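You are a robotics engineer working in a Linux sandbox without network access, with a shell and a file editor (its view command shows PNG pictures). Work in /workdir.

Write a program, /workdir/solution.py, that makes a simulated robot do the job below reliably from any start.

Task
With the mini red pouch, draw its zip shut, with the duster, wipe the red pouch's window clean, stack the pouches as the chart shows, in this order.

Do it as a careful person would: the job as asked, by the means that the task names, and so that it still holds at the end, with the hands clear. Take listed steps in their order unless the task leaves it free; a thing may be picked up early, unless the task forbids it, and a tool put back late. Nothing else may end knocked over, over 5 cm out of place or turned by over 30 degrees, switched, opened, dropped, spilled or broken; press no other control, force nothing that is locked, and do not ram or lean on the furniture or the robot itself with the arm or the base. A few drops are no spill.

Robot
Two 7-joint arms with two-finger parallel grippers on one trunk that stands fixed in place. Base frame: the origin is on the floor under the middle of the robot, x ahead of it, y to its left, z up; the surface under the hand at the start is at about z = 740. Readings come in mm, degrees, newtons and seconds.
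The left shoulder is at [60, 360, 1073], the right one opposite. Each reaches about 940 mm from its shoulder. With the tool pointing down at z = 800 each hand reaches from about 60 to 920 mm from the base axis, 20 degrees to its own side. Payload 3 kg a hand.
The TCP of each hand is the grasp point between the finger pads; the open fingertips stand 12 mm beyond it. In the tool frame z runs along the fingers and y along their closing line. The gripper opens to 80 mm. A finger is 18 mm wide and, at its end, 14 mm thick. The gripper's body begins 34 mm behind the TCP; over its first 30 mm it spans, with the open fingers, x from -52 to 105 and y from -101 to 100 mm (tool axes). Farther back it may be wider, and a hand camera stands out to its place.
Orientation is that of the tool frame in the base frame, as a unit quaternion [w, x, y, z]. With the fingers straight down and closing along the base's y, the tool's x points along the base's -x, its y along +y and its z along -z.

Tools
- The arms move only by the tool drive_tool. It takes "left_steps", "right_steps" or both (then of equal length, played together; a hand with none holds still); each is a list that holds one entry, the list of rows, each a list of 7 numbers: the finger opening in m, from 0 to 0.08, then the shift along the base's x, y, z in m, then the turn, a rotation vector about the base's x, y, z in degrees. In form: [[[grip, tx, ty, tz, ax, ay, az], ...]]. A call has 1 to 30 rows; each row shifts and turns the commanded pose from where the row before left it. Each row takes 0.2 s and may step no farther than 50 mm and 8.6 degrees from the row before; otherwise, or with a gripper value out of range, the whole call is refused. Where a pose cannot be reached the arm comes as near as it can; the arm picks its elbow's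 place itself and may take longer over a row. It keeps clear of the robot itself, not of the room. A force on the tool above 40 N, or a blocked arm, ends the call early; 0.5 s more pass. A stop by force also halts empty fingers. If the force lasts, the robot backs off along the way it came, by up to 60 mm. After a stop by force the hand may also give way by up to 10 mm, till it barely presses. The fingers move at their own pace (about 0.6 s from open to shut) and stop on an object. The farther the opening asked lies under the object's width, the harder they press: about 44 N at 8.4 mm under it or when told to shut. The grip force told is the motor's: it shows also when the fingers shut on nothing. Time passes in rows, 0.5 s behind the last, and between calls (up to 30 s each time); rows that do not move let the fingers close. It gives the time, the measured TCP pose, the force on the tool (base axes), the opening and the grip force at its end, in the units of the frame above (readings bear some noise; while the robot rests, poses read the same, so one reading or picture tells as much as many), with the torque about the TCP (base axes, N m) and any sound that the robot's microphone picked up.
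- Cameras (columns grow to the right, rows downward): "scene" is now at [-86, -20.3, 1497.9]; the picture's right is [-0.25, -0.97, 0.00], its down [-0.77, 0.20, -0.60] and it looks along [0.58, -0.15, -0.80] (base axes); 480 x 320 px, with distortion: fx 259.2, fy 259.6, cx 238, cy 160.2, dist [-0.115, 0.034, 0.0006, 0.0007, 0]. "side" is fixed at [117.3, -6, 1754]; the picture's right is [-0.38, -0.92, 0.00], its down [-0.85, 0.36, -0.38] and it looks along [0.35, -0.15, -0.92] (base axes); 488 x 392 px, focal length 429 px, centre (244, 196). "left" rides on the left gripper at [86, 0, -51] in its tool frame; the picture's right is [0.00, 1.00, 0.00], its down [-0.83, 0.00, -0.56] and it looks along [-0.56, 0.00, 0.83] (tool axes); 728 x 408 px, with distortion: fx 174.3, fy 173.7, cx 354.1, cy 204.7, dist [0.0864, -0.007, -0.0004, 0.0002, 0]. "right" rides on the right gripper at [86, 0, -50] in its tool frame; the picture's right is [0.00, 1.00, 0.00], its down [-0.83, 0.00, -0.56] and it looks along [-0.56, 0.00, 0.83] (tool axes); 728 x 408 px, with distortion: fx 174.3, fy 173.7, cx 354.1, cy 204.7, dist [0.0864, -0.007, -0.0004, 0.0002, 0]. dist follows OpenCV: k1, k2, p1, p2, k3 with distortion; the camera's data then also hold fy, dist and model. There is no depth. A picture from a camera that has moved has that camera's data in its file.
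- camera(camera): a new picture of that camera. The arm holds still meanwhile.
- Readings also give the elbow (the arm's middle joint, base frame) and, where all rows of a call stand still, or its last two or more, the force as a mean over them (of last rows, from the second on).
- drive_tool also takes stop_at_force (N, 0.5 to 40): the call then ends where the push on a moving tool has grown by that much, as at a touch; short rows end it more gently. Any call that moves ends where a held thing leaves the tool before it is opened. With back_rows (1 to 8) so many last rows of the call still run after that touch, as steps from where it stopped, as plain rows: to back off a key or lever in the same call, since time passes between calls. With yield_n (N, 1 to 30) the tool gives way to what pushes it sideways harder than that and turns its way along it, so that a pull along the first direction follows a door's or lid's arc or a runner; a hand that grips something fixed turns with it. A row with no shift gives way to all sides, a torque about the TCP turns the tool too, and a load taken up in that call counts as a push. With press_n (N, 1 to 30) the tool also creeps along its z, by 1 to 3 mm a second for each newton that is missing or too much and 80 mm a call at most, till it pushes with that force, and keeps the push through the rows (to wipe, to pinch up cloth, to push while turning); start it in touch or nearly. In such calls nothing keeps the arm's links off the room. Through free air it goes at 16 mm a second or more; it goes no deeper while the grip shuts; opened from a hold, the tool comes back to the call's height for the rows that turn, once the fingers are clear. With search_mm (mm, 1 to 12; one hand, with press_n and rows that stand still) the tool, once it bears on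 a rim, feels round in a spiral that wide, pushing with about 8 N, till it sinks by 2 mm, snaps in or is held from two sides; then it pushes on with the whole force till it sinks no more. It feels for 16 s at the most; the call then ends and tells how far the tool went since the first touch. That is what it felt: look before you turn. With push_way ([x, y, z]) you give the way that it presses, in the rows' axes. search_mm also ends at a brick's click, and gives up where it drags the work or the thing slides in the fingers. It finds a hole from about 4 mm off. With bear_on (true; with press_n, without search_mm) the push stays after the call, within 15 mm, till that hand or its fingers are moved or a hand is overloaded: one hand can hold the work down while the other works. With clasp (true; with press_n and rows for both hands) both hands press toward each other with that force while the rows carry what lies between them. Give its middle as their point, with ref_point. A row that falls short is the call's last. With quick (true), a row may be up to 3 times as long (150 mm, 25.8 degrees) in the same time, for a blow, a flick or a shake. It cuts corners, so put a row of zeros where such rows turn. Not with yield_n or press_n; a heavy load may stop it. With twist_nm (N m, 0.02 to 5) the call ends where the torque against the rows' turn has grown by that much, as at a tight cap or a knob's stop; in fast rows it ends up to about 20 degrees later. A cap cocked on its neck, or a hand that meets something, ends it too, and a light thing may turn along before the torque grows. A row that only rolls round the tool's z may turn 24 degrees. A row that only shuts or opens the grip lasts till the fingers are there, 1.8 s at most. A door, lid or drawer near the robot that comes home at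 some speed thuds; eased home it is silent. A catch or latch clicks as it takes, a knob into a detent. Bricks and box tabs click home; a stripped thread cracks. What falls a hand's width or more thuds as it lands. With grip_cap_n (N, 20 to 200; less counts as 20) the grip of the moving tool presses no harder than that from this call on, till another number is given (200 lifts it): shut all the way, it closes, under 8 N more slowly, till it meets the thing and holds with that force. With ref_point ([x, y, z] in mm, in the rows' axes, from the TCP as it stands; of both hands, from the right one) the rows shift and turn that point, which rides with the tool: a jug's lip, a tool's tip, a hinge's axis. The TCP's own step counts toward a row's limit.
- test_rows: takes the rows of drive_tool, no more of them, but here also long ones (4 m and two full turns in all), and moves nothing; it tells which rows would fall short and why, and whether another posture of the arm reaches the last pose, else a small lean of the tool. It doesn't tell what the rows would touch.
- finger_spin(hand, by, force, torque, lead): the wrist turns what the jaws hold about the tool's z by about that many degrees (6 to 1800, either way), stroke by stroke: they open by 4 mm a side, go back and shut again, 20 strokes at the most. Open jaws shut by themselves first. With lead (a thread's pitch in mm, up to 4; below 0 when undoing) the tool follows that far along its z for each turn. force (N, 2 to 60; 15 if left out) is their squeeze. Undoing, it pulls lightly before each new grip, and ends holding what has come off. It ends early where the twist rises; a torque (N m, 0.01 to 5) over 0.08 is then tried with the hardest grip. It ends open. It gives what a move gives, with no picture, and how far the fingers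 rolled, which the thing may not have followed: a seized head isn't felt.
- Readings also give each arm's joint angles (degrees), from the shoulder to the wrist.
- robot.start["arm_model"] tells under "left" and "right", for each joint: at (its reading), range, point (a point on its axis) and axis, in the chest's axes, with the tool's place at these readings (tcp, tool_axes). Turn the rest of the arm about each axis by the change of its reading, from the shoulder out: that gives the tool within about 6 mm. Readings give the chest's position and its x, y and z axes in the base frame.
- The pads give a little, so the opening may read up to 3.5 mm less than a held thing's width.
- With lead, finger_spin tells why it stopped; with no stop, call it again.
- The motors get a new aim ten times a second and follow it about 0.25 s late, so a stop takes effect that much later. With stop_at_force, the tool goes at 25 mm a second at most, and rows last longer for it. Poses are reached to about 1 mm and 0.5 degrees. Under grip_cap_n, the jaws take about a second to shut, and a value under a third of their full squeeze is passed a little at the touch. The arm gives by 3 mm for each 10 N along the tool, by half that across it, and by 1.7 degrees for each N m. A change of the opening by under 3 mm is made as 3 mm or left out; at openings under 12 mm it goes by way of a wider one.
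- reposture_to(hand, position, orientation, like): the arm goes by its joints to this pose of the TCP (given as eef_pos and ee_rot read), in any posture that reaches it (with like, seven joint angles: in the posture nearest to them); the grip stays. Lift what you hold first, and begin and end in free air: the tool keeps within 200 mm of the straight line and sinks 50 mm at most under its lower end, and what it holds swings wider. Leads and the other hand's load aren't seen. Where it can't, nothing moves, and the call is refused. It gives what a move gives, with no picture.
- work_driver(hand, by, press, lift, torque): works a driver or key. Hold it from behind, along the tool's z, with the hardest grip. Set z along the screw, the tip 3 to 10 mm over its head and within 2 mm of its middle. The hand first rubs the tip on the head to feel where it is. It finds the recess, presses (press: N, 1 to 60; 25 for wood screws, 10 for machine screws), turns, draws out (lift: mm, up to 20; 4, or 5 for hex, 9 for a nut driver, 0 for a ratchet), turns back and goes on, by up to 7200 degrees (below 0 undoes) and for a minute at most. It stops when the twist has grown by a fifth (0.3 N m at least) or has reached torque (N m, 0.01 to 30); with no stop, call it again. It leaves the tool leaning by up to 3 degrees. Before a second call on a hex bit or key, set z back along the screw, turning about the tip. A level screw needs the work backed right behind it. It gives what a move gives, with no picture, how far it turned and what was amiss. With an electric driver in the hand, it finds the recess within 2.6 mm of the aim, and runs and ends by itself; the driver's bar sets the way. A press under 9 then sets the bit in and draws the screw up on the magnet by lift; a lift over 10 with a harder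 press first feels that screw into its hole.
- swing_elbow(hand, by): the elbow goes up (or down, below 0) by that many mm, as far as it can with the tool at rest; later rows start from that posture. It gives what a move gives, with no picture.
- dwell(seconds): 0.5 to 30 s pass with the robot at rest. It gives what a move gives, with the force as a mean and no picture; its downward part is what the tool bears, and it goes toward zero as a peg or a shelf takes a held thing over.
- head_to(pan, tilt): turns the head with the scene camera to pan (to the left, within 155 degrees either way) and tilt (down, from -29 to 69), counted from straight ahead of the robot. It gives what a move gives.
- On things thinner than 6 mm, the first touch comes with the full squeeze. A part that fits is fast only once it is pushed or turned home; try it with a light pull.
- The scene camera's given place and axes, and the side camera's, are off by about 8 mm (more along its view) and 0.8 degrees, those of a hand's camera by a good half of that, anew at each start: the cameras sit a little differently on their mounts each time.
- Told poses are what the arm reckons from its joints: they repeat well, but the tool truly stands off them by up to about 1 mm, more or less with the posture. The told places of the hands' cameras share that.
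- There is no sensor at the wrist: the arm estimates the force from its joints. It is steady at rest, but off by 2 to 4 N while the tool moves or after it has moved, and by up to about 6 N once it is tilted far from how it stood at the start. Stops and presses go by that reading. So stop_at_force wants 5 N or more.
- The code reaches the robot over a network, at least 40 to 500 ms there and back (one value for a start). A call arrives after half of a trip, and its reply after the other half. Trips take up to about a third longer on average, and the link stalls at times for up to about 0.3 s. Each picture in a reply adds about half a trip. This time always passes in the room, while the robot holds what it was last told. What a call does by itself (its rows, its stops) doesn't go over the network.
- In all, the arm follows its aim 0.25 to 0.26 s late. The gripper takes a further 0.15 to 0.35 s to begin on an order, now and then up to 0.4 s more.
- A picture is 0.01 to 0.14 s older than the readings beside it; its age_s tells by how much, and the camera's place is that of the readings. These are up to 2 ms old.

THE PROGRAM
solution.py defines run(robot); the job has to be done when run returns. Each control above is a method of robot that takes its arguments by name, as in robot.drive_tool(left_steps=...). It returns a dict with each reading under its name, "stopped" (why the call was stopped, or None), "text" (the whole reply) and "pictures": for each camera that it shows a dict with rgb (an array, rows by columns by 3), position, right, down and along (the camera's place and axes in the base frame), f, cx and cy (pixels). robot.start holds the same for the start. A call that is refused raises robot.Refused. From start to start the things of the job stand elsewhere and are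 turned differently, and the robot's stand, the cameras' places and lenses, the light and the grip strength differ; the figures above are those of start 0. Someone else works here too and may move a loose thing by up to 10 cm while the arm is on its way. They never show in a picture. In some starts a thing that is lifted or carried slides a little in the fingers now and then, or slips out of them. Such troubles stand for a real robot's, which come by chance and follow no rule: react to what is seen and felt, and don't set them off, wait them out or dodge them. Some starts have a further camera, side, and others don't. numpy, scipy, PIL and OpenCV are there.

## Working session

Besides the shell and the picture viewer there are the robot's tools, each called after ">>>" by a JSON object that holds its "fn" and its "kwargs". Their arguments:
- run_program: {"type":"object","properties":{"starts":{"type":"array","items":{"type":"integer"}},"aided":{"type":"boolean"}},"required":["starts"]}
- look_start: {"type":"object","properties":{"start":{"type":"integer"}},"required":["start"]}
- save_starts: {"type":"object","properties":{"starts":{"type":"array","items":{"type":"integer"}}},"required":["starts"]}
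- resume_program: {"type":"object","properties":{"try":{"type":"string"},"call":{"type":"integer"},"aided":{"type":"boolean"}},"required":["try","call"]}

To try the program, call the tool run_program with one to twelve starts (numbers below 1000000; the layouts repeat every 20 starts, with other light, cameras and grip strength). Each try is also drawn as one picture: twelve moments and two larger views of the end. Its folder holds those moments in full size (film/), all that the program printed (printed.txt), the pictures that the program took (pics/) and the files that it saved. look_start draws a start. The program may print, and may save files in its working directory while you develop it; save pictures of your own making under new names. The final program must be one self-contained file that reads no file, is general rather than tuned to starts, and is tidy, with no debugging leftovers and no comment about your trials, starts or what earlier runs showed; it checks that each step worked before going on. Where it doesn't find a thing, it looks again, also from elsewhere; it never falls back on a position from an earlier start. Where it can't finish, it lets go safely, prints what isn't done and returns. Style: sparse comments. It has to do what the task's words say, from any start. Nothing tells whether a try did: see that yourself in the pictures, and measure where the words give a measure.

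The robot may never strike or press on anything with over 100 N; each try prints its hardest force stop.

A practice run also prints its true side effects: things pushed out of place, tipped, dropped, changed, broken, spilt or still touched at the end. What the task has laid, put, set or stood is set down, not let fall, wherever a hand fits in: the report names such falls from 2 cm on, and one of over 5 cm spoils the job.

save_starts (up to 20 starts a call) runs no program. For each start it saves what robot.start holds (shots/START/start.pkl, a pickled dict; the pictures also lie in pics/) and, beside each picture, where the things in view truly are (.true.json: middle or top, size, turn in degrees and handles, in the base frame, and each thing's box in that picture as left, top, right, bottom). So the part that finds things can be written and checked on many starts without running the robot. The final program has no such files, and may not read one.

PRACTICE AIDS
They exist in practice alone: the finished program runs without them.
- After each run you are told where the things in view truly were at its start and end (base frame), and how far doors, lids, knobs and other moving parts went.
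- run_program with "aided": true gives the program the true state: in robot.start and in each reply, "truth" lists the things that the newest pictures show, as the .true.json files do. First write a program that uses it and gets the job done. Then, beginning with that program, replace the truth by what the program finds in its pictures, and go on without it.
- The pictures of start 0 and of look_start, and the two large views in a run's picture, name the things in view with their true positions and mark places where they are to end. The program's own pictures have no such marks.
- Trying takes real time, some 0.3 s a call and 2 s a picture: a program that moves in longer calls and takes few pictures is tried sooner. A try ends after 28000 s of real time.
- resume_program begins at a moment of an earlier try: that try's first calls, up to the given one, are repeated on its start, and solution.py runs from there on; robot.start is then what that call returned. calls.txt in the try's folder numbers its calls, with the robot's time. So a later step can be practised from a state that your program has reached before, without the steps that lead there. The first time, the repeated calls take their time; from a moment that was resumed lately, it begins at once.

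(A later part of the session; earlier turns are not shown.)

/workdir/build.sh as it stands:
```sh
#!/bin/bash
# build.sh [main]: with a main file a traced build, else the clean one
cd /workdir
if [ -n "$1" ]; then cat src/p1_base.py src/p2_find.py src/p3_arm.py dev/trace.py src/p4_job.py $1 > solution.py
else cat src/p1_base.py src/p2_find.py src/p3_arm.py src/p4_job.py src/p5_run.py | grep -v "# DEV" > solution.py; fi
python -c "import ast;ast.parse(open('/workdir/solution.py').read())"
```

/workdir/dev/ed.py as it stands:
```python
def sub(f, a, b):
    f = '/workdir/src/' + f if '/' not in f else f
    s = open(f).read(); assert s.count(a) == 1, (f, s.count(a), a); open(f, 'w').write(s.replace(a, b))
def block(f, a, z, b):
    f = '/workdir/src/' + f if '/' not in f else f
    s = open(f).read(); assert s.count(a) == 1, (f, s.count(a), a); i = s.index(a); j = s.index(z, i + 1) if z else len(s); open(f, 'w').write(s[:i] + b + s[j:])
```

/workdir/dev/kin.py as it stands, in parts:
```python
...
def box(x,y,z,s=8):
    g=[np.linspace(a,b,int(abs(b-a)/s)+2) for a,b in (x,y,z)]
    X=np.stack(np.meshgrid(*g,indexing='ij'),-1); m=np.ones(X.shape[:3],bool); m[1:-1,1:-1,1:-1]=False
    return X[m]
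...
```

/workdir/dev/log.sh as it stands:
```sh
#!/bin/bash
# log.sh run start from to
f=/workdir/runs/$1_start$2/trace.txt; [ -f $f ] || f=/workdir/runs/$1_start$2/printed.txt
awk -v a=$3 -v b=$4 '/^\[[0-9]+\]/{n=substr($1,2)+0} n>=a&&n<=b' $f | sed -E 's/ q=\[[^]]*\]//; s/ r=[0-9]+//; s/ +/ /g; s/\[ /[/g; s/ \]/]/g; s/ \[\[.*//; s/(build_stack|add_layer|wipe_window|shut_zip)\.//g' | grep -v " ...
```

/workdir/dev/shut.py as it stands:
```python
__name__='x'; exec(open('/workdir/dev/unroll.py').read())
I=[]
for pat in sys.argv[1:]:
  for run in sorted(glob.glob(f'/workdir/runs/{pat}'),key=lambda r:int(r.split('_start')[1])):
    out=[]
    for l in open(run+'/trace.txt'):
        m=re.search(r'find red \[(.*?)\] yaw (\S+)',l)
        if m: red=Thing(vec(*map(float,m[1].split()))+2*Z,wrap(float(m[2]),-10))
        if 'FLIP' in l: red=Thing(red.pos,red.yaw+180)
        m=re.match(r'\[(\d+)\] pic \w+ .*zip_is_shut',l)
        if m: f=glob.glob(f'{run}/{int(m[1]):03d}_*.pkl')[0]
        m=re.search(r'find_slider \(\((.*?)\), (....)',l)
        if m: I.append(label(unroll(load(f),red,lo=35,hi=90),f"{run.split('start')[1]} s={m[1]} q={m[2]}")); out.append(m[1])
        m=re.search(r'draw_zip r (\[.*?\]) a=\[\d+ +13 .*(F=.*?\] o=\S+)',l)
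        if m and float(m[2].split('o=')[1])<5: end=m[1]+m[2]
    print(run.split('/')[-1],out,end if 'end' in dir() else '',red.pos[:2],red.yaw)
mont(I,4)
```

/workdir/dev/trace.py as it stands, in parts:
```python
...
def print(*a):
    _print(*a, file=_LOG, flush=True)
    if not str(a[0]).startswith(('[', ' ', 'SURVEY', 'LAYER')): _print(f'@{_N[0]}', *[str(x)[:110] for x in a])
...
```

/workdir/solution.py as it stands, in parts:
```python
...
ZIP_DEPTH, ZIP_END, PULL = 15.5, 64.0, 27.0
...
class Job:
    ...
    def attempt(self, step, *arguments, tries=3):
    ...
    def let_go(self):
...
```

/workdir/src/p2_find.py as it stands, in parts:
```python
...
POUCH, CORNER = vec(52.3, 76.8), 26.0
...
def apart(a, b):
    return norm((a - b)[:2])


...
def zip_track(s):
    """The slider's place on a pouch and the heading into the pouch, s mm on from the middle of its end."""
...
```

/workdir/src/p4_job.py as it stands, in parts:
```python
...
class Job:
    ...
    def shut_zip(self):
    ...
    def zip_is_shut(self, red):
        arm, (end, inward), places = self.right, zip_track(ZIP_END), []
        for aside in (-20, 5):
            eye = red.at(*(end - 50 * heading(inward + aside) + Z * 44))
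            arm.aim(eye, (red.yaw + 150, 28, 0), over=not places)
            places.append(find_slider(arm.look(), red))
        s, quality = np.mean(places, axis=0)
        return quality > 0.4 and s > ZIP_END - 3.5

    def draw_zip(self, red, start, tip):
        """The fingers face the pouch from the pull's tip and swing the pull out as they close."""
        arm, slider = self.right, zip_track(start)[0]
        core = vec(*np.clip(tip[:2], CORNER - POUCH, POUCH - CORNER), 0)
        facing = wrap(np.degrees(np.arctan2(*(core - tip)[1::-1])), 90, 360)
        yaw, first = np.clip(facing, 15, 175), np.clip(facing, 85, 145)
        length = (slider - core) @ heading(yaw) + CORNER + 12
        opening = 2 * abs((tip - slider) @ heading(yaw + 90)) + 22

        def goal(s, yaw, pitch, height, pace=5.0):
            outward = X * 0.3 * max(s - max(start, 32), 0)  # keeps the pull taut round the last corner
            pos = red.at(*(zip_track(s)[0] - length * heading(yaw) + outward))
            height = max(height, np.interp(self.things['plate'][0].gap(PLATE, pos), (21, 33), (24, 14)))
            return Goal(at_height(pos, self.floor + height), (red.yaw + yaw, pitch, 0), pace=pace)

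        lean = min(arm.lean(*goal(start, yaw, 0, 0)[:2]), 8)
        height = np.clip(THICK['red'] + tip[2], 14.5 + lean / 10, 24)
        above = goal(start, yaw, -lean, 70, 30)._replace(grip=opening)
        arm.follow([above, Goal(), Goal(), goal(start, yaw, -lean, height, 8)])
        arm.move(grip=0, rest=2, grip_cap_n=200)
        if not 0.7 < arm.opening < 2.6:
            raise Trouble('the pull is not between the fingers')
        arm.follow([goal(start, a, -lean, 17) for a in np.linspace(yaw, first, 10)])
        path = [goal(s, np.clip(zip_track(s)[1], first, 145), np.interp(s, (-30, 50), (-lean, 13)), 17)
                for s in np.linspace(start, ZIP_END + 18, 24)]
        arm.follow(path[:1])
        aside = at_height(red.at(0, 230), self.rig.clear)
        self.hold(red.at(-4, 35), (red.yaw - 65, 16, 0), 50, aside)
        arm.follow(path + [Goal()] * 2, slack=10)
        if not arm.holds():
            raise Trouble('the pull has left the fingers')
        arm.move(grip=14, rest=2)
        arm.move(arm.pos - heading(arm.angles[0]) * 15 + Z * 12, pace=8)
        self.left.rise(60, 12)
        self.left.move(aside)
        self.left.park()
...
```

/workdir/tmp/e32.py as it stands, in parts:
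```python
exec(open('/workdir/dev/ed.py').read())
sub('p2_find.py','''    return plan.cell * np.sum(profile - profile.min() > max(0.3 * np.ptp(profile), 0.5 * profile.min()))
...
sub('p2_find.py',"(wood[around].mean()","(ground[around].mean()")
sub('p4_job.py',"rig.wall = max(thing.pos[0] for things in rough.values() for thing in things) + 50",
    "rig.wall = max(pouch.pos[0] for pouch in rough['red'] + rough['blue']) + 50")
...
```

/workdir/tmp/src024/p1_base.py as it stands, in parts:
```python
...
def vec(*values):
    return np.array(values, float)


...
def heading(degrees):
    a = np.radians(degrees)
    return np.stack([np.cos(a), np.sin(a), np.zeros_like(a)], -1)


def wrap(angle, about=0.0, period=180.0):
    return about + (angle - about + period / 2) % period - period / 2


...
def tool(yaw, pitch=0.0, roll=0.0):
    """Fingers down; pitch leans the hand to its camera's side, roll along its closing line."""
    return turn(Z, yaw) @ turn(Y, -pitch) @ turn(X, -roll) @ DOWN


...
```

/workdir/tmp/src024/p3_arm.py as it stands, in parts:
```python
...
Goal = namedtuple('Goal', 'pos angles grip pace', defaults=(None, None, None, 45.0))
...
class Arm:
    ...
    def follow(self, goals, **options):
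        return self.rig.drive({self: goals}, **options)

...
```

```bash
cd /workdir && cat dev/tl.sh; for s in 53 49; do echo == $s; tail -22 runs/026_start$s/trace.txt | cut -c1-170; done; ls dev; cat dev/close.py | head -30
```

```text
#!/bin/bash
# tl.sh run start from to [filter]: compact log with truth on the same line
/workdir/dev/log.sh $1 $2 $3 $4 200 | grep -vE "${5:-xxxx}" | sed -E 's/t=[0-9.]+ //; s/ g=[0-9.]+//; s/ e=[0-9.]+//; s/ T packing card /C/; s/ T mini blue pouch /B/; s/ T mini red pouch /R/; s/ T white stacking plate /P/; s/ T duster /D/; s/\.0\b//g; s/, /,/g' | sed -E "${F:-s/ F=\[[^]]*\]//}" | awk '/^\[/{printf "\n%s",$0; next}{printf " |%s",$0}'; echo
== 53
[34] t=62.5 r=141 shut_zip.draw_zip.hold l [ 468.3 -106.9  769. ] a=[-66  16   0] e=4.2 F=[ 0.4 -3.5 14.4] o=50.1 g=0.5 q=[ 37  39  10 120  -5   6 -16]
[35] t=69.2 r=178 shut_zip.draw_zip r [ 535.6 -210.9  767. ] a=[144  13   0] e=20.8 F=[ 0.2 -2.8  1.6] o=1.6 g=26.2 q=[ -26   37   38  129  -24   33 -115]
        T mini red pouch [473, -143, 762]   787.0 [[425, -76], [430, -212], [533, -210], [514, -70]]
[36] t=71.4 r=187 shut_zip.draw_zip r [ 538.5 -192.6  767.1] a=[144  13   0] e=2.5 F=[ 3.  -5.6  0.8] o=1.6 g=25.8 q=[ -24   38   38  127  -24   33 -113]
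        T mini red pouch [473, -140, 764]   790.0 [[423, -75], [432, -210], [537, -192], [512, -66]]
[37] t=73.3 r=194 shut_zip.draw_zip r [ 539.1 -193.   767.1] a=[144  13   0] e=3.1 F=[ 2.3 -0.8 -0.9] o=14.5 g=0.0 q=[ -24   38   38  127  -25   33 -114]
[38] t=74.5 r=199 shut_zip.draw_zip r [ 549.5 -198.8  778.8] a=[144  13   0] e=0.5 F=[-0.5  1.2 -0.6] o=14.5 g=0.0 q=[ -26   37   39  126  -24   35 -115]
[39] t=76.2 r=205 shut_zip.draw_zip.rise l [ 467.6 -104.6  818.1] a=[-65  16   0] e=11.2 F=[ 0.8 -1.8  1.1] o=49.9 g=0.1 q=[ 36  32  12 122  -4  11 -17]
        T mini red pouch [472, -141, 768]   787.0 [[422, -72], [431, -213], [530, -198], [512, -66]]
[40] t=77.9 r=207 shut_zip.draw_zip l [473.5  88.6 904.2] a=[-66  16   0] e=1.4 F=[-0.5 -2.4  0. ] o=49.9 g=0.1 q=[ -1   5  34 147  21  17 -52]
[41] t=80.4 r=210 draw_zip.park.swing l [ 420.5  579.  1020. ] a=[0 0 0] e=1.1 F=[0.5 0.4 0.2] o=49.9 g=0.0 q=[-33 -18   2 146   1  52 -32]
[42] t=81.7 r=213 update.locate.rise r [ 550.3 -198.9  903.8] a=[144  13   0] e=1.0 F=[ 0.6  0.5 -0.8] o=14.5 g=0.1 q=[ -37   21   54  128   -9   48 -122]
[43] t=84.5 r=217 update.locate.swing r [ 482.2 -116.7  910.2] a=[70  0  0] e=0.4 F=[-0.1 -0.9 -0.7] o=14.5 g=0.1 q=[ 15   5  14 140  -2  36 -38]
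[44] t=85.9 r=218 shut_zip.update.locate r [ 482.6 -116.8  910.4] a=[70  0  0] e=0.4 F=[ 0.1 -0.7 -0.8] o=79.8 g=0.0 q=[ 15   5  14 140  -2  36 -38]
[45] pic right shut_zip.update.locate
    >> find red [ 473.  -139.4  785.7] yaw 3.0 q=0.92 (guess [ 471.1 -140.1  785.7] -0)
[46] t=89.2 r=225 shut_zip.view_pull.swing r [ 508.1 -206.3  904.6] a=[148   0   0] e=0.5 F=[0.  0.1 0.1] o=79.8 g=0.0 q=[  16    4    3  142    0   34 -129]
[47] t=90.3 r=226 shut_zip.view_pull r [ 507.5 -206.5  830.6] a=[148   0   0] e=0.7 F=[-1.   0.7 -0.7] o=79.8 g=0.1 q=[  16   14    3  142   -2   23 -128]
[48] pic right shut_zip.view_pull
[49] t=91.6 r=230 shut_zip.view_pull r [ 524.2 -125.3  829.9] a=[153   0   0] e=0.8 F=[ 0.3 -0.2 -1.3] o=79.8 g=0.1 q=[  24   20    3  133   -3   27 -124]
[50] pic right shut_zip.view_pull
    >> find_pull ((57.5), ([ 56.1, -55.5, -41.6]), 0.6008567775466612)
== 49
        T mini red pouch [568, -44, 763]   785.0 [[524, 26], [529, -134], [618, -110], [614, 29]]
[34] t=67.3 r=135 shut_zip.draw_zip.hold l [567.4  -7.4 768.3] a=[-66  16   0] e=4.2 F=[-2.1 -1.4 15.8] o=50.2 g=0.4 q=[ 16  41  17 117  -9  10 -28]
[35] t=74.2 r=173 shut_zip.draw_zip r [ 635.1 -111.4  766.1] a=[144  13   0] e=20.9 F=[ 0.5 -3.2  1.6] o=1.4 g=35.9 q=[  -4   48   28  101  -14   44 -117]
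        T mini red pouch [573, -43, 763]   788.0 [[526, 24], [530, -112], [634, -111], [615, 29]]
[36] t=76.7 r=186 shut_zip.draw_zip r [638.1 -93.2 766.2] a=[144  13   0] e=2.7 F=[ 2.8 -6.  -0.4] o=1.4 g=35.9 q=[  -2   49   28   99  -15   44 -115]
        T mini red pouch [573, -40, 764]   792.0 [[524, 25], [532, -110], [637, -93], [613, 33]]
[37] t=79.0 r=195 shut_zip.draw_zip r [638.9 -94.  766.5] a=[144  13   0] e=3.8 F=[ 4.1 -1.8  1.1] o=14.3 g=0.1 q=[  -2   49   28   99  -15   44 -116]
[38] t=80.5 r=201 shut_zip.draw_zip r [649.3 -99.1 778. ] a=[144  13   0] e=0.3 F=[-0.2  1.4 -1.2] o=14.3 g=0.1 q=[  -3   49   28   97  -14   47 -116]
[39] t=82.3 r=208 shut_zip.draw_zip.rise l [566.1  -5.6 818.3] a=[-65  16   0] e=10.2 F=[ 0.8  0.  -0.3] o=50.0 g=0.0 q=[ 13  34  21 120  -8  14 -29]
[40] t=84.2 r=212 shut_zip.draw_zip l [573.3 189.2 902.8] a=[-66  16   0] e=1.4 F=[ 0.9 -1.1 -1. ] o=50.0 g=0.1 q=[-23  14  40 137  10  22 -59]
[41] t=86.5 r=215 draw_zip.park.swing l [ 419.3  579.7 1019.8] a=[0 0 0] e=0.8 F=[ 1.6 -2.   0.4] o=50.0 g=0.0 q=[-32 -18   1 146   0  52 -32]
[42] t=88.0 r=218 update.locate.rise r [649.6 -99.4 903.5] a=[144  13   0] e=0.5 F=[1.3 0.4 0.5] o=14.3 g=0.1 q=[  -7   36   33   99  -10   58 -117]
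[43] t=91.0 r=222 update.locate.swing r [581.7  -7.8 908.9] a=[70  0  0] e=0.5 F=[ 0.4 -0.5 -2.2] o=14.3 g=0.1 q=[ 33  25   1 109   0  46 -36]
[44] t=92.9 r=223 shut_zip.update.locate r [581.8  -7.9 908.8] a=[70  0  0] e=0.6 F=[ 0.5 -0.4 -2.2] o=79.9 g=0.0 q=[ 33  25   1 109   0  46 -36]
[45] pic right shut_zip.update.locate
    >> find red [569.4 -42.8 784.9] yaw -0.2 q=0.94 (guess [570.5 -40.4 784.9] -0)
[46] t=96.5 r=232 shut_zip.view_pull.swing r [ 591.3 -109.   904.7] a=[145   0   0] e=1.0 F=[ 2.   0.8 -0.2] o=79.9 g=0.0 q=[  21   19    4  119   -2   41 -118]
[47] t=97.8 r=233 shut_zip.view_pull r [ 591.2 -109.1  828.1] a=[145   0   0] e=0.6 F=[1.3 0.6 0.3] o=79.9 g=0.0 q=[  23   28    2  119   -1   33 -119]
[48] pic right shut_zip.view_pull
[49] t=99.7 r=237 shut_zip.view_pull r [610.8 -29.9 827.7] a=[150   0   0] e=0.7 F=[ 0.7 -0.7 -0.7] o=79.9 g=0.1 q=[  27   36    4  106   -4   39 -116]
[50] pic right shut_zip.view_pull
    >> find_pull ((58.5), ([ 65.4, -54.7, -38.3]), 0.551567777371799)
close.py
e1.py
e10.py
e11.py
e12.py
e2.py
e3.py
e4.py
e5.py
e6.py
e7.py
e8.py
e9.py
ed.py
geo.py
kin.py
lib0.py
lib1.py
log.sh
m1.py
m2.py
m3.py
m4.py
mk.py
mock.py
mont.py
off.py
rv.py
shut.py
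slid.py
tl.sh
trace.py
unroll.py
unroll2.py
var.sh
zipm.py
__name__='x'; exec(open('/workdir/dev/unroll.py').read())
I=[]
for pat in sys.argv[2:]:
  for run in sorted(glob.glob(f'/workdir/runs/{pat}'),key=lambda r:int(r.split('_start')[1])):
    P=[re.search(r'CLOSE (\w+) (\[.*\]) (\S+)',l) for l in open(run+'/trace.txt') if 'CLOSE' in l]
    for f,m in zip(sorted(glob.glob(run+'/*close*.pkl')),P):
        v=load(f); p=Thing(vec(*eval(m[2]))+Z*(3 if m[1]=='blue' else 2),float(m[3])); name=f"{run.split('start')[1]} {m[1]}"
        if sys.argv[1]=='raw':
            x,y=v.project(p.at(*zip_track(62.)[0])).astype(int); y=max(y,50)
            I.append(label(cv2.resize(255*(v.rgb[y-50:y+50,x-70:x+70,::-1]/255)**0.55,None,fx=4,fy=4,interpolation=cv2.INTER_CUBIC)[::-1,::-1],name))
            I.append(label(unroll(v,p,k=12,lo=35,hi=90),name))
        else: I.append(label(unroll(v,p,lo=35,hi=90),name))
mont(I,2 if sys.argv[1]=='raw' else 4)
```

```bash
cd /workdir && cat > /tmp/body.py <<'EOF'

def main(job):
    job.slider = ZIP_END - 5
    job.let_go()
    job.attempt(job.shut_zip, tries=2)
EOF
python dev/rv.py 026_start53 50 /tmp/body.py && tail -18 solution.py | cut -c1-200
```

```text
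def main(job):
    job.slider = ZIP_END - 5
    job.let_go()
    job.attempt(job.shut_zip, tries=2)


def run(robot):
    Arm.calibrate = lambda *a: None
    robot.start['pictures'] = dict(left=1, right=1)
    job = Job(robot)
    for side, (mount, tilt) in {'left': ([83.749626000374, -0.22600037399962458, -51.174999999999955], [0.0, 0.0, 0.0]), 'right': ([79.32565699868599, 2.646500656998709, -45.32150065699856], [0.006757
        arm = getattr(job, side); arm.mount, arm.tilt = vec(*mount), vec(*tilt); arm.grip = 0 if arm.opening < 6 else round(arm.opening)
    job.floor, job.rig.wall, job.chart = 749.7, 796.0740550004695, ['card', 'blue', 'card', 'blue', 'card', 'blue', 'card', 'red']
    job.rig.clear = job.floor + 155
    job.things = {k: [Thing(vec(*p)) for p in v] for k, v in {'red': [[473.0, -139.4, 785.7]], 'blue': [[648.5, 163.6, 774.2], [648.5, -26.9, 774.2], [477.5, 135.1, 774.2]], 'duster': [[459.5, -362.9,
    try: main(job)
    except Trouble as e: print('END', e)
```

>>> {"fn": "resume_program", "kwargs": {"try": "026_start53", "call": 50, "aided": true}}

```text
start 53: the program ran to its end; ended at 191 s after 65 calls; force stops 0; side effects: none; picture: runs/033_start53/film.png
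truly, at the start (base frame, mm): mini red pouch middle [467.0, -142.0, 768.0]; duster middle [470.0, -370.0, 751.0], its own corners [[519.0, -422.0, 750.0], [520.0, -317.0, 750.0], [421.0, -318.0, 750.0], [420.0, -422.0, 750.0]], 100% lying open; packing card middle [625.0, -393.0, 804.0], turned 0.0 degrees; packing card middle [625.0, -429.0, 804.0], turned 0.0 degrees; packing card middle [625.0, -465.0, 804.0], turned 0.0 degrees; packing card middle [625.0, -501.0, 804.0], turned 0.0 degrees; mini blue pouch middle [480.0, 128.0, 761.0]; mini blue pouch middle [645.0, 153.0, 761.0]; mini blue pouch middle [645.0, -34.0, 761.0]; white stacking plate middle [640.0, -245.0, 753.0], turned -90.0 degrees; pouch batch board middle [555.0, -140.0, 755.0], turned -90.0 degrees
truly, at the end (base frame, mm): mini red pouch middle [487.0, -127.0, 767.0]; duster middle [470.0, -370.0, 751.0], its own corners [[519.0, -422.0, 750.0], [520.0, -317.0, 750.0], [421.0, -318.0, 750.0], [420.0, -422.0, 750.0]], 100% lying open; packing card middle [625.0, -395.0, 804.0], turned 0.0 degrees; packing card middle [625.0, -431.0, 804.0], turned 0.0 degrees; packing card middle [625.0, -467.0, 804.0], turned 0.0 degrees; packing card middle [625.0, -503.0, 804.0], turned 0.0 degrees; mini blue pouch middle [480.0, 128.0, 761.0]; mini blue pouch middle [645.0, 153.0, 761.0]; mini blue pouch middle [645.0, -34.0, 761.0]; white stacking plate middle [640.0, -245.0, 753.0], turned -90.0 degrees; door lever middle [822.0, 512.0, 1021.0], turned to -0.0 degrees (shut 0.0, open 40.0)
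truly, parts that move: door lever turns from 0 (shut) to 40 (open) degrees: -0 at the start, -0 to -0 on the way, -0 at the end
@20 shut_zip: the pull is not between the fingers
@62 shut_zip: the slider is not at its end
@65 END the slider is not at its end
```

```bash
cd /workdir && grep -vE "packing card|blue pouch|duster|plate" runs/033_start53/trace.txt | sed -E 's/ r=[0-9]+//; s/ q=\[.*\]//; s/ t=[0-9.]+//' | cut -c1-170 | sed -n 8,95p; python dev/shut.py '033_*'
```

```text
[6] update.locate.swing r [ 484.2 -116.   910.5] a=[70  0  0] e=0.6 F=[ 1.5  0.3 -0.5] o=79.8 g=0.2
[7] pic right shut_zip.update.locate
    >> find red [ 472.6 -139.4  785.7] yaw 3.2 q=0.90 (guess [ 473.  -139.4  785.7] 0)
[8] locate_pull.view_pull.swing r [ 507.2 -206.9  905.2] a=[146   0   0] e=0.8 F=[ 0.6  0.5 -1.1] o=79.8 g=0.0
[9] shut_zip.locate_pull.view_pull r [ 506.6 -205.9  830.4] a=[146   0   0] e=0.9 F=[ 1.  -0.2 -0.4] o=79.8 g=0.0
[10] pic right shut_zip.locate_pull.view_pull
[11] shut_zip.locate_pull.view_pull r [ 524.  -129.2  829.8] a=[153   0   0] e=1.0 F=[ 1.1 -1.2 -1.3] o=79.8 g=0.0
[12] pic right shut_zip.locate_pull.view_pull
    >> find_pull ((52.0), ([ 58.2, -51.4, -36.4]), 0.5958213242036956)
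[13] shut_zip.zip_is_shut.rise r [ 524.8 -129.2  904.8] a=[153   0   0] e=0.5 F=[ 2.   0.2 -0.3] o=79.8 g=0.0
[14] shut_zip.zip_is_shut.swing r [ 494.4 -166.5  904.6] a=[153  28   0] e=0.5 F=[0.5 0.3 0.3] o=79.8 g=0.2
[15] main.shut_zip.zip_is_shut r [ 494.3 -166.7  811.6] a=[153  28   0] e=0.4 F=[0.4 1.1 0.1] o=79.8 g=0.1
[16] pic right main.shut_zip.zip_is_shut
    >> find_slider ((59.75), 0.9769842040596112)
[17] main.shut_zip.zip_is_shut r [ 497.8 -146.3  811.3] a=[153  28   0] e=0.8 F=[ 0.  -0.5 -0.1] o=79.8 g=0.0
[18] pic right main.shut_zip.zip_is_shut
    >> find_slider ((59.5), 0.9758460874392965)
[19] main.shut_zip.draw_zip r [ 539.9 -202.4  766.2] a=[178   0   0] e=0.6 F=[-0.1  0.9 -0.6] o=51.8 g=0.1
[20] main.shut_zip.draw_zip r [ 539.3 -202.6  765.9] a=[178   0   0] e=0.5 F=[ 0.8  0.1 -0.2] o=0.0 g=20.5
        T mini red pouch [467, -145, 767]   786.0 [[423, -72], [420, -213], [530, -207], [513, -74]]
shut_zip: the pull is not between the fingers
[21] main.let_go r [ 539.3 -202.6  765.9] a=[178   0   0] e=0.0 F=[ 1.1  0.3 -0.1] o=28.1 g=0.1
[22] main.let_go.rise r [ 539.5 -202.7  811.3] a=[178   0   0] e=0.5 F=[ 1.   0.3 -1.5] o=28.1 g=0.0
[23] main.let_go r [ 539.5 -243.2  901. ] a=[178   0   0] e=0.6 F=[ 0.9  0.8 -1. ] o=28.1 g=0.0
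[24] let_go.park.swing r [ 420.4 -580.1 1019.8] a=[0 0 0] e=0.5 F=[ 0.1  0.  -0.4] o=28.1 g=0.1
[25] update.locate.swing r [ 685.6 -247.   942.4] a=[0 0 0] e=0.6 F=[ 0.2 -1.1 -0.2] o=28.1 g=0.1
[26] shut_zip.update.locate r [ 685.5 -247.4  942.4] a=[0 0 0] e=0.6 F=[ 0.  -0.1 -0.3] o=79.6 g=0.1
[27] pic right shut_zip.update.locate
[28] update.locate.swing r [ 483.6 -115.8  910.3] a=[70  0  0] e=0.5 F=[ 0.4  0.5 -1. ] o=79.6 g=0.1
[29] pic right shut_zip.update.locate
    >> find red [ 467.6 -142.5  785.7] yaw -1.2 q=0.96 (guess [ 472.6 -139.4  785.7] 3)
[30] locate_pull.view_pull.swing r [ 491.8 -212.6  904.5] a=[126   0   0] e=0.6 F=[-0.4  0.8 -0.8] o=79.6 g=0.1
[31] shut_zip.locate_pull.view_pull r [ 491.3 -211.9  830.2] a=[126   0   0] e=0.7 F=[-0.2  0.5 -0.5] o=79.6 g=0.1
[32] pic right shut_zip.locate_pull.view_pull
[33] shut_zip.locate_pull.view_pull r [ 520.8 -161.8  829.8] a=[149   0   0] e=0.4 F=[-0.6 -0.4 -0.3] o=79.6 g=0.1
[34] pic right shut_zip.locate_pull.view_pull
    >> find_pull ((60.0), ([ 64.5, -58.3, -39.6]), 0.6683221890821837)
[35] shut_zip.zip_is_shut.rise r [ 520.7 -162.   904.9] a=[149   0   0] e=0.5 F=[-0.1 -0.3 -1.4] o=79.6 g=0.0
[36] shut_zip.zip_is_shut.swing r [ 486.7 -171.7  904.9] a=[149  28   0] e=0.5 F=[ 0.6  0.4 -0.7] o=79.6 g=0.0
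[37] main.shut_zip.zip_is_shut r [ 486.9 -171.2  811.4] a=[149  28   0] e=0.5 F=[-0.1  1.8  0.9] o=79.6 g=0.0
[38] pic right main.shut_zip.zip_is_shut
    >> find_slider ((59.5), 0.9912984483898308)
[39] main.shut_zip.zip_is_shut r [ 493.  -151.3  811.3] a=[149  28   0] e=0.5 F=[-0.1  0.6 -0.2] o=79.6 g=0.0
[40] pic right main.shut_zip.zip_is_shut
    >> find_slider ((58.0), 1.0240484741267184)
[41] main.shut_zip.draw_zip r [ 529.7 -203.9  763.6] a=[168   0   0] e=0.7 F=[-0.2  0.1  0.3] o=26.2 g=0.0
[42] main.shut_zip.draw_zip r [ 529.7 -203.9  764. ] a=[168   0   0] e=0.4 F=[0.  0.9 0.3] o=1.6 g=25.6
[43] main.shut_zip.draw_zip r [ 527.9 -208.2  766.4] a=[144   0   0] e=0.4 F=[ 0.2  0.2 -1. ] o=1.6 g=25.9
[44] main.shut_zip.draw_zip r [ 528.1 -208.1  766.8] a=[144  13   0] e=0.5 F=[-0.2  0.3 -1.4] o=1.6 g=25.8
        T mini red pouch [485, -134, 770]   789.0 [[422, -188], [527, -208], [548, -77], [461, -52]]
[45] draw_zip.hold.swing l [472.3  88.3 904.3] a=[-66  16   0] e=1.0 F=[ 0.7 -1.9  2.2] o=49.9 g=0.0
[46] shut_zip.draw_zip.hold l [ 463.8 -107.4  775.9] a=[-66  16   0] e=3.2 F=[-0.6 -0.8 10.5] o=49.9 g=0.0
        T mini red pouch [485, -134, 764]   788.0 [[422, -185], [527, -208], [548, -79], [462, -54]]
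[47] shut_zip.draw_zip.hold l [ 464.1 -108.   771.2] a=[-66  16   0] e=1.6 F=[-2.3  0.5 16.5] o=50.1 g=0.2
[48] main.shut_zip.draw_zip r [ 537.  -188.3  768. ] a=[144  13   0] e=2.7 F=[ 2.1 -6.1 -0.7] o=1.6 g=26.0
        T mini red pouch [488, -125, 763]   790.0 [[431, -185], [536, -188], [543, -63], [455, -52]]
[49] main.shut_zip.draw_zip r [ 538.1 -186.7  767.6] a=[144  13   0] e=2.6 F=[ 4.9 -2.8 -0.1] o=13.6 g=0.1
[50] main.shut_zip.draw_zip r [ 547.6 -194.8  778.7] a=[144  13   0] e=0.5 F=[-1.2  0.4  0.1] o=13.6 g=0.1
        T mini red pouch [488, -127, 764]   797.0 [[433, -186], [546, -192], [544, -65], [456, -53]]
[51] shut_zip.draw_zip.rise l [ 464.8 -107.5  818.7] a=[-66  16   0] e=12.5 F=[ 0.9 -0.1  1.2] o=49.9 g=0.1
        T mini red pouch [488, -126, 768]   786.0 [[433, -187], [541, -198], [544, -62], [454, -48]]
[52] main.shut_zip.draw_zip l [472.6  87.2 904.3] a=[-66  16   0] e=0.4 F=[-0.1 -1.7  0.4] o=49.9 g=0.1
[53] draw_zip.park.swing l [ 419.   580.3 1020.5] a=[0 0 0] e=1.2 F=[ 1.7 -0.7  1.9] o=49.9 g=0.0
[54] update.locate.rise r [ 547.9 -195.2  905.1] a=[144  13   0] e=0.4 F=[ 0.7  0.2 -0.6] o=13.6 g=0.1
[55] update.locate.swing r [ 478.6 -119.7  910.5] a=[70  0  0] e=0.7 F=[-0.1 -0.3 -1.2] o=13.6 g=0.1
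[56] shut_zip.update.locate r [ 478.7 -119.8  910.4] a=[70  0  0] e=0.7 F=[ 0.  -0.3 -1.1] o=80.0 g=0.1
[57] pic right shut_zip.update.locate
    >> find red [ 487.6 -126.   785.7] yaw -10.8 q=0.90 (guess [ 467.6 -142.5  785.7] -1)
[58] shut_zip.zip_is_shut.swing r [ 502.3 -158.4  905. ] a=[139  28   0] e=0.7 F=[-0.1  1.1  0. ] o=80.0 g=0.1
[59] main.shut_zip.zip_is_shut r [ 502.1 -157.3  811.2] a=[139  28   0] e=0.8 F=[0.7 1.5 0. ] o=80.0 g=0.1
[60] pic right main.shut_zip.zip_is_shut
    >> find_slider ((60.0), 1.0015610122042211)
[61] main.shut_zip.zip_is_shut r [ 511.3 -138.8  811.3] a=[139  28   0] e=0.5 F=[ 0.1  0.4 -0.2] o=80.0 g=0.0
[62] pic right main.shut_zip.zip_is_shut
    >> find_slider ((61.0), 1.006952668564628)
shut_zip: the slider is not at its end
[63] main.let_go.rise r [ 510.7 -138.7  856.9] a=[139  28   0] e=0.9 F=[-0.3  1.5 -0.5] o=80.0 g=0.1
[64] main.let_go r [ 511.2 -178.8  946.2] a=[139  28   0] e=0.9 F=[ 0.9  2.1 -0.6] o=80.0 g=0.1
[65] let_go.park.swing r [ 419.9 -580.3 1019.8] a=[0 0 0] e=0.7 F=[-0.1  0.5 -0.8] o=80.0 g=0.1
END the slider is not at its end
033_start53 ['59.75', '59.5', '59.5', '58.0', '60.0', '61.0'] [ 537.  -188.3  768. ]F=[ 2.1 -6.1 -0.7] o=1.6 [ 487.6 -126. ] -10.799999999999997
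```

View /workdir/tmp/m1.png

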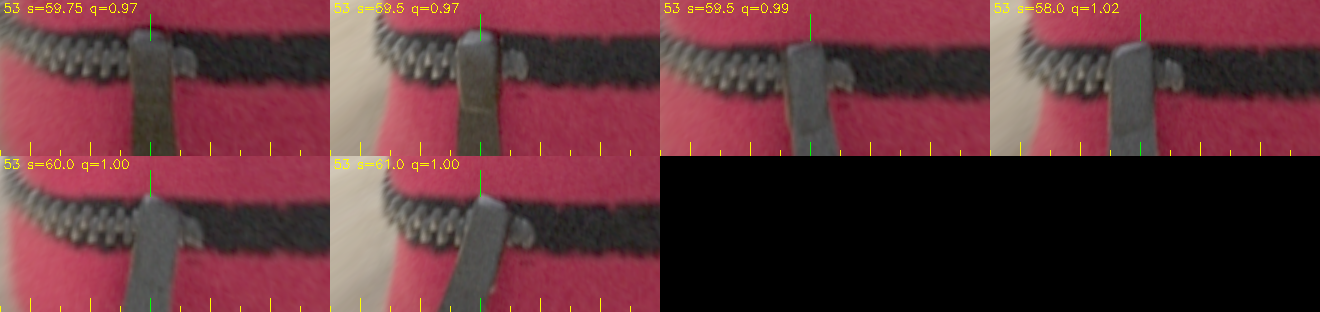

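```bash
cd /workdir && cat > /tmp/c.py <<'EOF'
exec(open('/workdir/dev/off.py').read())
from scipy.spatial import cKDTree
def solid(x,y,z,d=4): return box(np.linspace(*x,max(2,int((x[1]-x[0])/d))),np.linspace(*y,max(2,int((y[1]-y[0])/d))),np.linspace(*z,max(2,int((z[1]-z[0])/d))))
P=np.vstack([solid((-24,24),(-102,102),(-60,-34)),solid((-32,32),(-104,104),(-100,-55)),solid((-52,108),(-25,25),(-100,-45))]+[54*heading(np.arange(0.,360,8))-Z*b for b in range(100,330,6)])
def gap(p1,a1,p2,a2): return cKDTree(p1+P@tool(*a1).T).query(p2+P@tool(*a2).T)[0].min()
for last in (145,160,175):
  for hy,hp,yaw in ((35,16,-65),(42,25,-65),(50,34,-65),(35,30,-65),(35,25,-50),(35,22,-40),(35,16,-35),(40,25,-45)):
    g=[]
    for s,st in ((58,58),(82,58),(82,32)):
        pos=zip_track(float(s))[0]-13*heading(float(last))+X*.3*(s-st); pos[2]=17
        g.append(round(gap(pos,(last,13,0),vec(-4,hy,20),(yaw,hp,0))))
    print(last,hy,hp,yaw,g)
EOF
python /tmp/c.py; sed -n 1,200p dev/kin.py | head -70
```

```text
145 35 16 -65 [36, 22, 28]
145 42 25 -65 [53, 36, 41]
145 50 34 -65 [67, 50, 55]
145 35 30 -65 [52, 36, 42]
145 35 25 -50 [49, 36, 41]
145 35 22 -40 [44, 35, 41]
145 35 16 -35 [35, 29, 35]
145 40 25 -45 [52, 41, 46]
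160 35 16 -65 [17, 1, 3]
160 42 25 -65 [33, 15, 19]
160 50 34 -65 [48, 31, 34]
160 35 30 -65 [32, 15, 18]
160 35 25 -50 [42, 33, 38]
160 35 22 -40 [39, 30, 36]
160 35 16 -35 [30, 23, 30]
160 40 25 -45 [45, 37, 42]
175 35 16 -65 [2, 0, 1]
175 42 25 -65 [18, 2, 3]
175 50 34 -65 [30, 15, 19]
175 35 30 -65 [17, 2, 2]
175 35 25 -50 [21, 13, 18]
175 35 22 -40 [18, 22, 28]
175 35 16 -35 [13, 20, 27]
175 40 25 -45 [21, 23, 28]
import numpy as np, pickle
from scipy.spatial.transform import Rotation as Rot
from scipy.spatial import cKDTree
from lib0 import rot, Rz, DOWN, V, rotvec
AM = pickle.load(open('/workdir/shots/5/start.pkl','rb'))['arm_model']
def rod(a,t):
    K=np.array([[0,-a[2],a[1]],[a[2],0,-a[0]],[-a[1],a[0],0]]); return np.eye(3)+np.sin(t)*K+(1-np.cos(t))*K@K
def fk(h,q):
    m=AM[h]; R=np.eye(3); t=V(0,0,1073); P=[];A=[]
    for i in range(7):
        p=np.array(m['point'][i]); a=np.array(m['axis'][i]); a=a/np.linalg.norm(a)
        P.append(R@p+t); A.append(R@a)
        r=rod(a,np.radians(q[i]-m['at'][i])); t=t+R@(p-r@p); R=R@r
    return R@np.array(m['tcp'])+t, R@np.array(m['tool_axes']).T, np.array(P), np.array(A)
def jac(h,q):
    p,R,P,A=fk(h,q); return p,R,np.vstack([np.cross(A,p-P).T/1000,A.T])
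def box(x,y,z,s=8):
    g=[np.linspace(a,b,int(abs(b-a)/s)+2) for a,b in (x,y,z)]
    X=np.stack(np.meshgrid(*g,indexing='ij'),-1); m=np.ones(X.shape[:3],bool); m[1:-1,1:-1,1:-1]=False
    return X[m]
def cyl(r,z0,z1):
    a,z=np.meshgrid(np.linspace(0,2*np.pi,36),np.arange(z0,z1+1,8)); return np.c_[r*np.cos(a).ravel(),r*np.sin(a).ravel(),z.ravel()]
HAND=np.vstack([box((-24,24),(-102,102),(-34,-60)),box((-32,32),(-104,104),(-60,-100)),box((-52,-30),(-25,25),(-52,-100)),box((62,108),(-22,22),(-36,-85)),box((30,70),(-10,10),(-70,-110)),cyl(47,-160,-100),cyl(54,-295,-160)])
def hand(p,R,g=0):
    f=np.vstack([box((-9,9),(g/2,g/2+15),(12,-8),4),box((-10,10),(g/2,g/2+26),(-18,-34),4)])
    return np.vstack([HAND,f,f*[1,-1,1]])@R.T+p
def dist(a,b): return cKDTree(a).query(b)[0].min()
```

```bash
cd /workdir && cat > /tmp/e.py <<'EOF'
exec(open('/workdir/dev/ed.py').read())
sub('p4_job.py', "        yaw, first = np.clip(facing, 15, 175), np.clip(facing, 85, 145)\n", "        yaw, first, last = np.clip(facing, (15, 85, 145), 175)\n")
sub('p4_job.py', "first, 145), np.interp", "first, last), np.interp")
sub('p4_job.py', "(red.yaw - 65, 16, 0), 50, aside)", "(red.yaw + last - 210, 16 + (last - 145) / 5, 0), 50, aside)")
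EOF
python /tmp/e.py; python dev/rv.py 026_start53 50 /tmp/body.py
cat > dev/z.sh <<'EOF'
#!/bin/bash
grep -vE "packing card|blue pouch|duster|plate|pic |view_pull|zip_is_shut|locate|park|let_go" /workdir/runs/$1/trace.txt | sed -E 's/ r=[0-9]+//; s/ q=\[.*\]//; s/ t=[0-9.]+//; s/main.//; s/shut_zip.//; s/ +/ /g; s/ g=[0-9.]+//; s/, /,/g; s/mini red pouch//' | cut -c1-150
EOF
chmod +x dev/z.sh
```

```text
(no output)
```

>>> {"fn": "resume_program", "kwargs": {"try": "026_start53", "call": 50, "aided": true}}

```text
start 53: the program ran to its end; ended at 158 s after 40 calls; force stops 0; side effects: none; picture: runs/034_start53/film.png
truly, at the start (base frame, mm): mini red pouch middle [467.0, -142.0, 768.0]; duster middle [470.0, -370.0, 751.0], its own corners [[519.0, -422.0, 750.0], [520.0, -317.0, 750.0], [421.0, -318.0, 750.0], [420.0, -422.0, 750.0]], 100% lying open; packing card middle [625.0, -393.0, 804.0], turned 0.0 degrees; packing card middle [625.0, -429.0, 804.0], turned 0.0 degrees; packing card middle [625.0, -465.0, 804.0], turned 0.0 degrees; packing card middle [625.0, -501.0, 804.0], turned 0.0 degrees; mini blue pouch middle [480.0, 128.0, 761.0]; mini blue pouch middle [645.0, 153.0, 761.0]; mini blue pouch middle [645.0, -34.0, 761.0]; white stacking plate middle [640.0, -245.0, 753.0], turned -90.0 degrees; pouch batch board middle [555.0, -140.0, 755.0], turned -90.0 degrees
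truly, at the end (base frame, mm): mini red pouch middle [469.0, -147.0, 767.0]; duster middle [470.0, -370.0, 751.0], its own corners [[519.0, -422.0, 750.0], [520.0, -317.0, 750.0], [421.0, -318.0, 750.0], [420.0, -422.0, 750.0]], 100% lying open; packing card middle [625.0, -395.0, 804.0], turned 0.0 degrees; packing card middle [625.0, -431.0, 804.0], turned 0.0 degrees; packing card middle [625.0, -467.0, 804.0], turned 0.0 degrees; packing card middle [625.0, -503.0, 804.0], turned 0.0 degrees; mini blue pouch middle [480.0, 128.0, 761.0]; mini blue pouch middle [645.0, 153.0, 761.0]; mini blue pouch middle [645.0, -33.0, 761.0]; white stacking plate middle [640.0, -245.0, 753.0], turned -90.0 degrees; pouch batch board middle [555.0, -140.0, 755.0], turned -90.0 degrees; door lever middle [822.0, 512.0, 1021.0], turned to -0.0 degrees (shut 0.0, open 40.0)
truly, parts that move: door lever turns from 0 (shut) to 40 (open) degrees: -0 at the start, -0 to -0 on the way, -0 at the end
```

```bash
cd /workdir && dev/z.sh 034_start53; python dev/shut.py '034_*'
```

```text
 T  [472,-141,768] 787.0 [[422,-72],[431,-213],[530,-198],[512,-67]]
 T pouch batch board [555,-140,755] -90.0 0 
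 >> find red [ 472.6 -139.4 785.7] yaw 3.5 q=0.90 (guess [ 473. -139.4 785.7] 0)
 >> find_pull ((50.0),([ 58.9,-53.6,-35.9]),0.5526234757687364)
 >> find_slider ((60.5),0.9785352510291885)
 >> find_slider ((59.5),0.9851248539512623)
[19] draw_zip r [ 539.5 -204.2 766.7] a=[178 0 0] e=0.3 F=[0. 0.2 0.4] o=51.8
[20] draw_zip r [ 539.4 -204.3 766.6] a=[178 0 0] e=0.3 F=[0.1 0.1 0.3] o=1.4
 T  [469,-146,767] 786.0 [[425,-73],[423,-214],[538,-205],[515,-75]]
[21] draw_zip r [ 539.4 -204.3 766.6] a=[178 0 0] e=0.3 F=[0. 0.2 0.3] o=1.4
[22] draw_zip r [ 539.9 -204.6 766.6] a=[178 13 0] e=0.8 F=[-0.2 0.7 0.3] o=1.4
 T  [471,-147,769] 788.0 [[426,-75],[425,-216],[536,-205],[516,-75]]
[23] draw_zip.hold.swing l [459.4 89.3 904.6] a=[-32 22 0] e=1.2 F=[-1. -1.8 1.4] o=49.9
[24] draw_zip.hold l [ 467.9 -106.6 776.2] a=[-32 22 0] e=4.2 F=[-0.2 -1.7 10.4] o=49.9
 T  [471,-145,764] 787.0 [[428,-74],[424,-214],[536,-204],[507,-65]]
[25] draw_zip.hold l [ 467.5 -107.5 769.9] a=[-32 22 0] e=4.1 F=[-0.3 -1.8 13.4] o=49.9
[26] draw_zip r [ 552.8 -172.9 773.1] a=[178 13 0] e=1.2 F=[-1.3 -5.5 -0.7] o=1.6
 T  [476,-142,764] 794.0 [[429,-76],[436,-213],[549,-173],[506,-62]]
[27] draw_zip r [ 552.4 -173. 773.1] a=[178 13 0] e=1.4 F=[ 0.2 -0.4 0.5] o=14.5
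 T  [474,-145,761] 785.0 [[430,-76],[431,-214],[537,-202],[507,-64]]
[28] draw_zip r [ 568.2 -172.6 786.1] a=[178 13 0] e=0.7 F=[-1.1 0.6 -0.7] o=14.5
[29] draw_zip.rise l [ 466.2 -105.3 818.3] a=[-32 23 0] e=11.9 F=[ 2.1 -1.6 0.9] o=49.9
[30] draw_zip l [458.3 90.8 904.9] a=[-32 22 0] e=0.7 F=[ 2. -1.4 -0.3] o=49.9
 >> find red [ 469.6 -145.5 785.7] yaw -2.2 q=0.94 (guess [ 472.6 -139.4 785.7] 4)
 >> find_slider ((66.0),0.9846254338378815)
 >> find_slider ((66.75),0.8704357670563498)
034_start53 ['60.5', '59.5', '66.0', '66.75'] [ 552.8 -172.9  773.1]F=[-1.3 -5.5 -0.7] o=1.6 [ 469.6 -145.5] -2.200000000000003
```

View /workdir/tmp/m1.png

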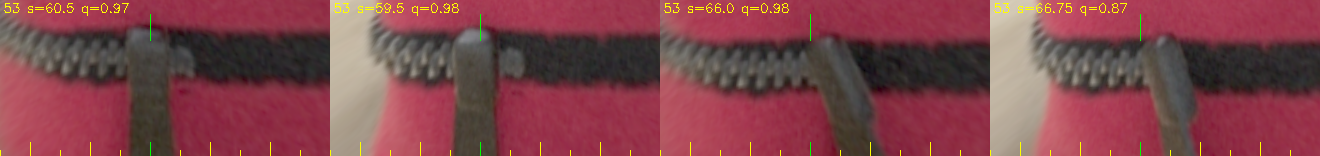

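```bash
cd /workdir && cat > /tmp/c.py <<'EOF'
import re
exec(open('/workdir/dev/off.py').read())
A=[];B=[]
for f in sorted(glob.glob('/workdir/runs/0[23]*/trace.txt')):
    for k,m in enumerate(re.finditer(r'find_pull \(\((.*?)\), \(\[(.*?)\]\)',open(f).read())):
        s=float(m[1]); tip=vec(*eval(m[2])); slider=zip_track(s)[0]
        core = vec(*np.clip(tip[:2], CORNER - POUCH, POUCH - CORNER), 0)
        facing = wrap(np.degrees(np.arctan2(*(core - tip)[1::-1])), 90, 360)
        (A if s<20 else B).append((round(s),round(facing),round(apart(tip,core)-CORNER),round(tip[2])))
print(sorted(A,key=lambda a:a[2])); print(sorted(B,key=lambda a:a[2]))
EOF
python /tmp/c.py | sed 's/, /,/g'
```

```text
[(-38,25,15,-17),(-38,25,16,-16),(-38,26,16,-17),(-38,25,16,-17),(-38,24,16,-17),(-39,24,16,-18),(-38,25,16,-16),(-39,23,16,-18),(-38,24,16,-19),(-38,26,16,-17),(-38,26,16,-16),(-38,25,16,-17),(-38,26,16,-16),(-38,26,16,-16),(-38,25,16,-17),(-38,25,16,-17),(-39,24,16,-17),(-38,26,16,-16),(-38,26,16,-17),(-38,26,16,-16),(-38,26,16,-16),(-38,27,17,-16),(-38,27,17,-16),(-39,25,17,-16),(-38,26,17,-16),(-38,26,17,-18),(-39,25,17,-16),(-38,28,17,-16),(-39,25,17,-17),(-38,27,17,-18),(-39,25,17,-16),(-40,25,18,-17)]
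[(60,174,2,-42),(60,176,4,-42),(62,179,4,-42),(52,173,4,-39),(58,171,4,-42),(60,177,6,-41),(52,179,6,-36),(54,180,7,-36),(50,175,7,-36),(54,180,8,-31),(56,180,10,-30),(54,180,10,-32),(62,155,11,-40),(55,180,11,-30),(64,160,12,-39),(50,176,12,-32),(50,176,12,-32),(60,159,13,-40),(62,167,13,-40),(58,174,13,-38),(60,169,13,-40),(55,158,14,-39),(64,170,21,-33),(60,180,22,-4),(62,180,23,-3)]
```

```bash
cd /workdir && cat > /tmp/e.py <<'EOF'
exec(open('/workdir/dev/ed.py').read())
sub('p4_job.py', '''        above = goal(start, yaw, -lean, 70, 30)._replace(grip=opening)
        arm.follow([above, Goal(), Goal(), goal(start, yaw, -lean, height, 8)])
''', '''        above, low = goal(start, yaw, -lean, 70, 30)._replace(grip=opening), goal(start, yaw, -lean, height, 8)
        closer = np.clip(CORNER + 12 - apart(tip, core), 0, 4)  # for a pull that hangs down the wall
        arm.follow([above, Goal(), Goal(), low, Goal(low.pos + closer * heading(red.yaw + yaw))])
''')
sub('p4_job.py', '''        s, quality = np.mean(places, axis=0)
        return quality > 0.4 and s > ZIP_END - 3.5
''', '''        s, quality = np.mean(places, axis=0)
        if quality > 0.4:
            self.slider = s
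        return quality > 0.4 and s > ZIP_END - 3.5
''')
EOF
python /tmp/e.py; grep -nE "find_pull|pull is" runs/026_start43/trace.txt | cut -c1-120;  grep -B1 find_pull runs/026_start43/trace.txt | grep pic; python dev/rv.py 026_start43 50 /tmp/body.py
```

```text
59:    >> find_pull ((-39.0), ([-65.3, -68.6, -16.3]), 0.6334822853651676)
89:    >> find_pull ((50.0), ([ 64.2, -53.4, -31.7]), 0.7140005444442588)
105:    >> find_pull ((49.5), ([ 63.7, -53.7, -31.7]), 0.572456856815344)
109:shut_zip: the pull is not between the fingers
126:    >> find_pull ((55.0), ([ 63.8, -65.7, -38.8]), 0.6295308996743967)
[27] pic right shut_zip.locate_pull.view_pull
[50] pic right shut_zip.view_pull
[62] pic right shut_zip.locate_pull.view_pull
[78] pic right shut_zip.locate_pull.view_pull
```

```bash
cd /workdir && ls runs | tail -2 && grep -n "closer" src/p4_job.py solution.py | cut -c1-150 && tail -5 solution.py | cut -c1-200
```

```text
033_start53
034_start53
src/p4_job.py:225:        closer = np.clip(CORNER + 12 - apart(tip, core), 0, 4)  # for a pull that hangs down the wall
src/p4_job.py:226:        arm.follow([above, Goal(), Goal(), low, Goal(low.pos + closer * heading(red.yaw + yaw))])
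solution.py:874:        closer = np.clip(CORNER + 12 - apart(tip, core), 0, 4)  # for a pull that hangs down the wall
solution.py:875:        arm.follow([above, Goal(), Goal(), low, Goal(low.pos + closer * heading(red.yaw + yaw))])
    job.floor, job.rig.wall, job.chart = 749.1, 744.2273286297507, ['card', 'blue', 'card', 'blue', 'card', 'blue', 'card', 'red']
    job.rig.clear = job.floor + 155
    job.things = {k: [Thing(vec(*p)) for p in v] for k, v in {'red': [[424.1, -189.1, 785.1]], 'blue': [[599.9, 112.4, 773.6], [593.9, -78.1, 773.6], [428.9, 85.4, 773.6]], 'duster': [[404.9, -406.6, 
    try: main(job)
    except Trouble as e: print('END', e)
```

>>> {"fn": "resume_program", "kwargs": {"try": "026_start43", "call": 50, "aided": true}}

```text
start 43: the program ran to its end; ended at 149 s after 40 calls; force stops 0; side effects: none; picture: runs/035_start43/film.png
truly, at the start (base frame, mm): mini red pouch middle [417.0, -192.0, 768.0]; duster middle [420.0, -420.0, 751.0], its own corners [[469.0, -472.0, 750.0], [470.0, -367.0, 750.0], [371.0, -368.0, 750.0], [370.0, -472.0, 750.0]], 100% lying open; packing card middle [575.0, -444.0, 804.0], turned 0.0 degrees; packing card middle [575.0, -480.0, 804.0], turned 0.0 degrees; packing card middle [575.0, -516.0, 804.0], turned 0.0 degrees; packing card middle [575.0, -552.0, 804.0], turned 0.0 degrees; mini blue pouch middle [430.0, 78.0, 761.0]; mini blue pouch middle [595.0, 103.0, 761.0]; mini blue pouch middle [595.0, -84.0, 761.0]; white stacking plate middle [602.0, -316.0, 753.0], turned -164.0 degrees; pouch batch board middle [505.0, -190.0, 755.0], turned -90.0 degrees
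truly, at the end (base frame, mm): mini red pouch middle [425.0, -188.0, 767.0]; duster middle [420.0, -420.0, 751.0], its own corners [[470.0, -472.0, 750.0], [470.0, -367.0, 750.0], [371.0, -368.0, 750.0], [370.0, -472.0, 750.0]], 100% lying open; packing card middle [575.0, -445.0, 804.0], turned 0.0 degrees; packing card middle [575.0, -481.0, 804.0], turned 0.0 degrees; packing card middle [575.0, -517.0, 804.0], turned 0.0 degrees; packing card middle [575.0, -553.0, 804.0], turned 0.0 degrees; mini blue pouch middle [430.0, 78.0, 761.0]; mini blue pouch middle [595.0, 103.0, 761.0]; mini blue pouch middle [595.0, -84.0, 761.0]; white stacking plate middle [603.0, -316.0, 753.0], turned -164.0 degrees; pouch batch board middle [505.0, -190.0, 755.0], turned -90.0 degrees; door lever middle [772.0, 462.0, 1021.0], turned to -0.0 degrees (shut 0.0, open 40.0); door middle [772.0, 750.0, 999.0], turned to 0.0 degrees (shut 0.0, open 100.0)
truly, parts that move: door turns from 0 (shut) to 100 (open) degrees: 0 at the start, 0 to 0 on the way, 0 at the end; door lever turns from 0 (shut) to 40 (open) degrees: -0 at the start, -0 to -0 on the way, -0 at the end
```

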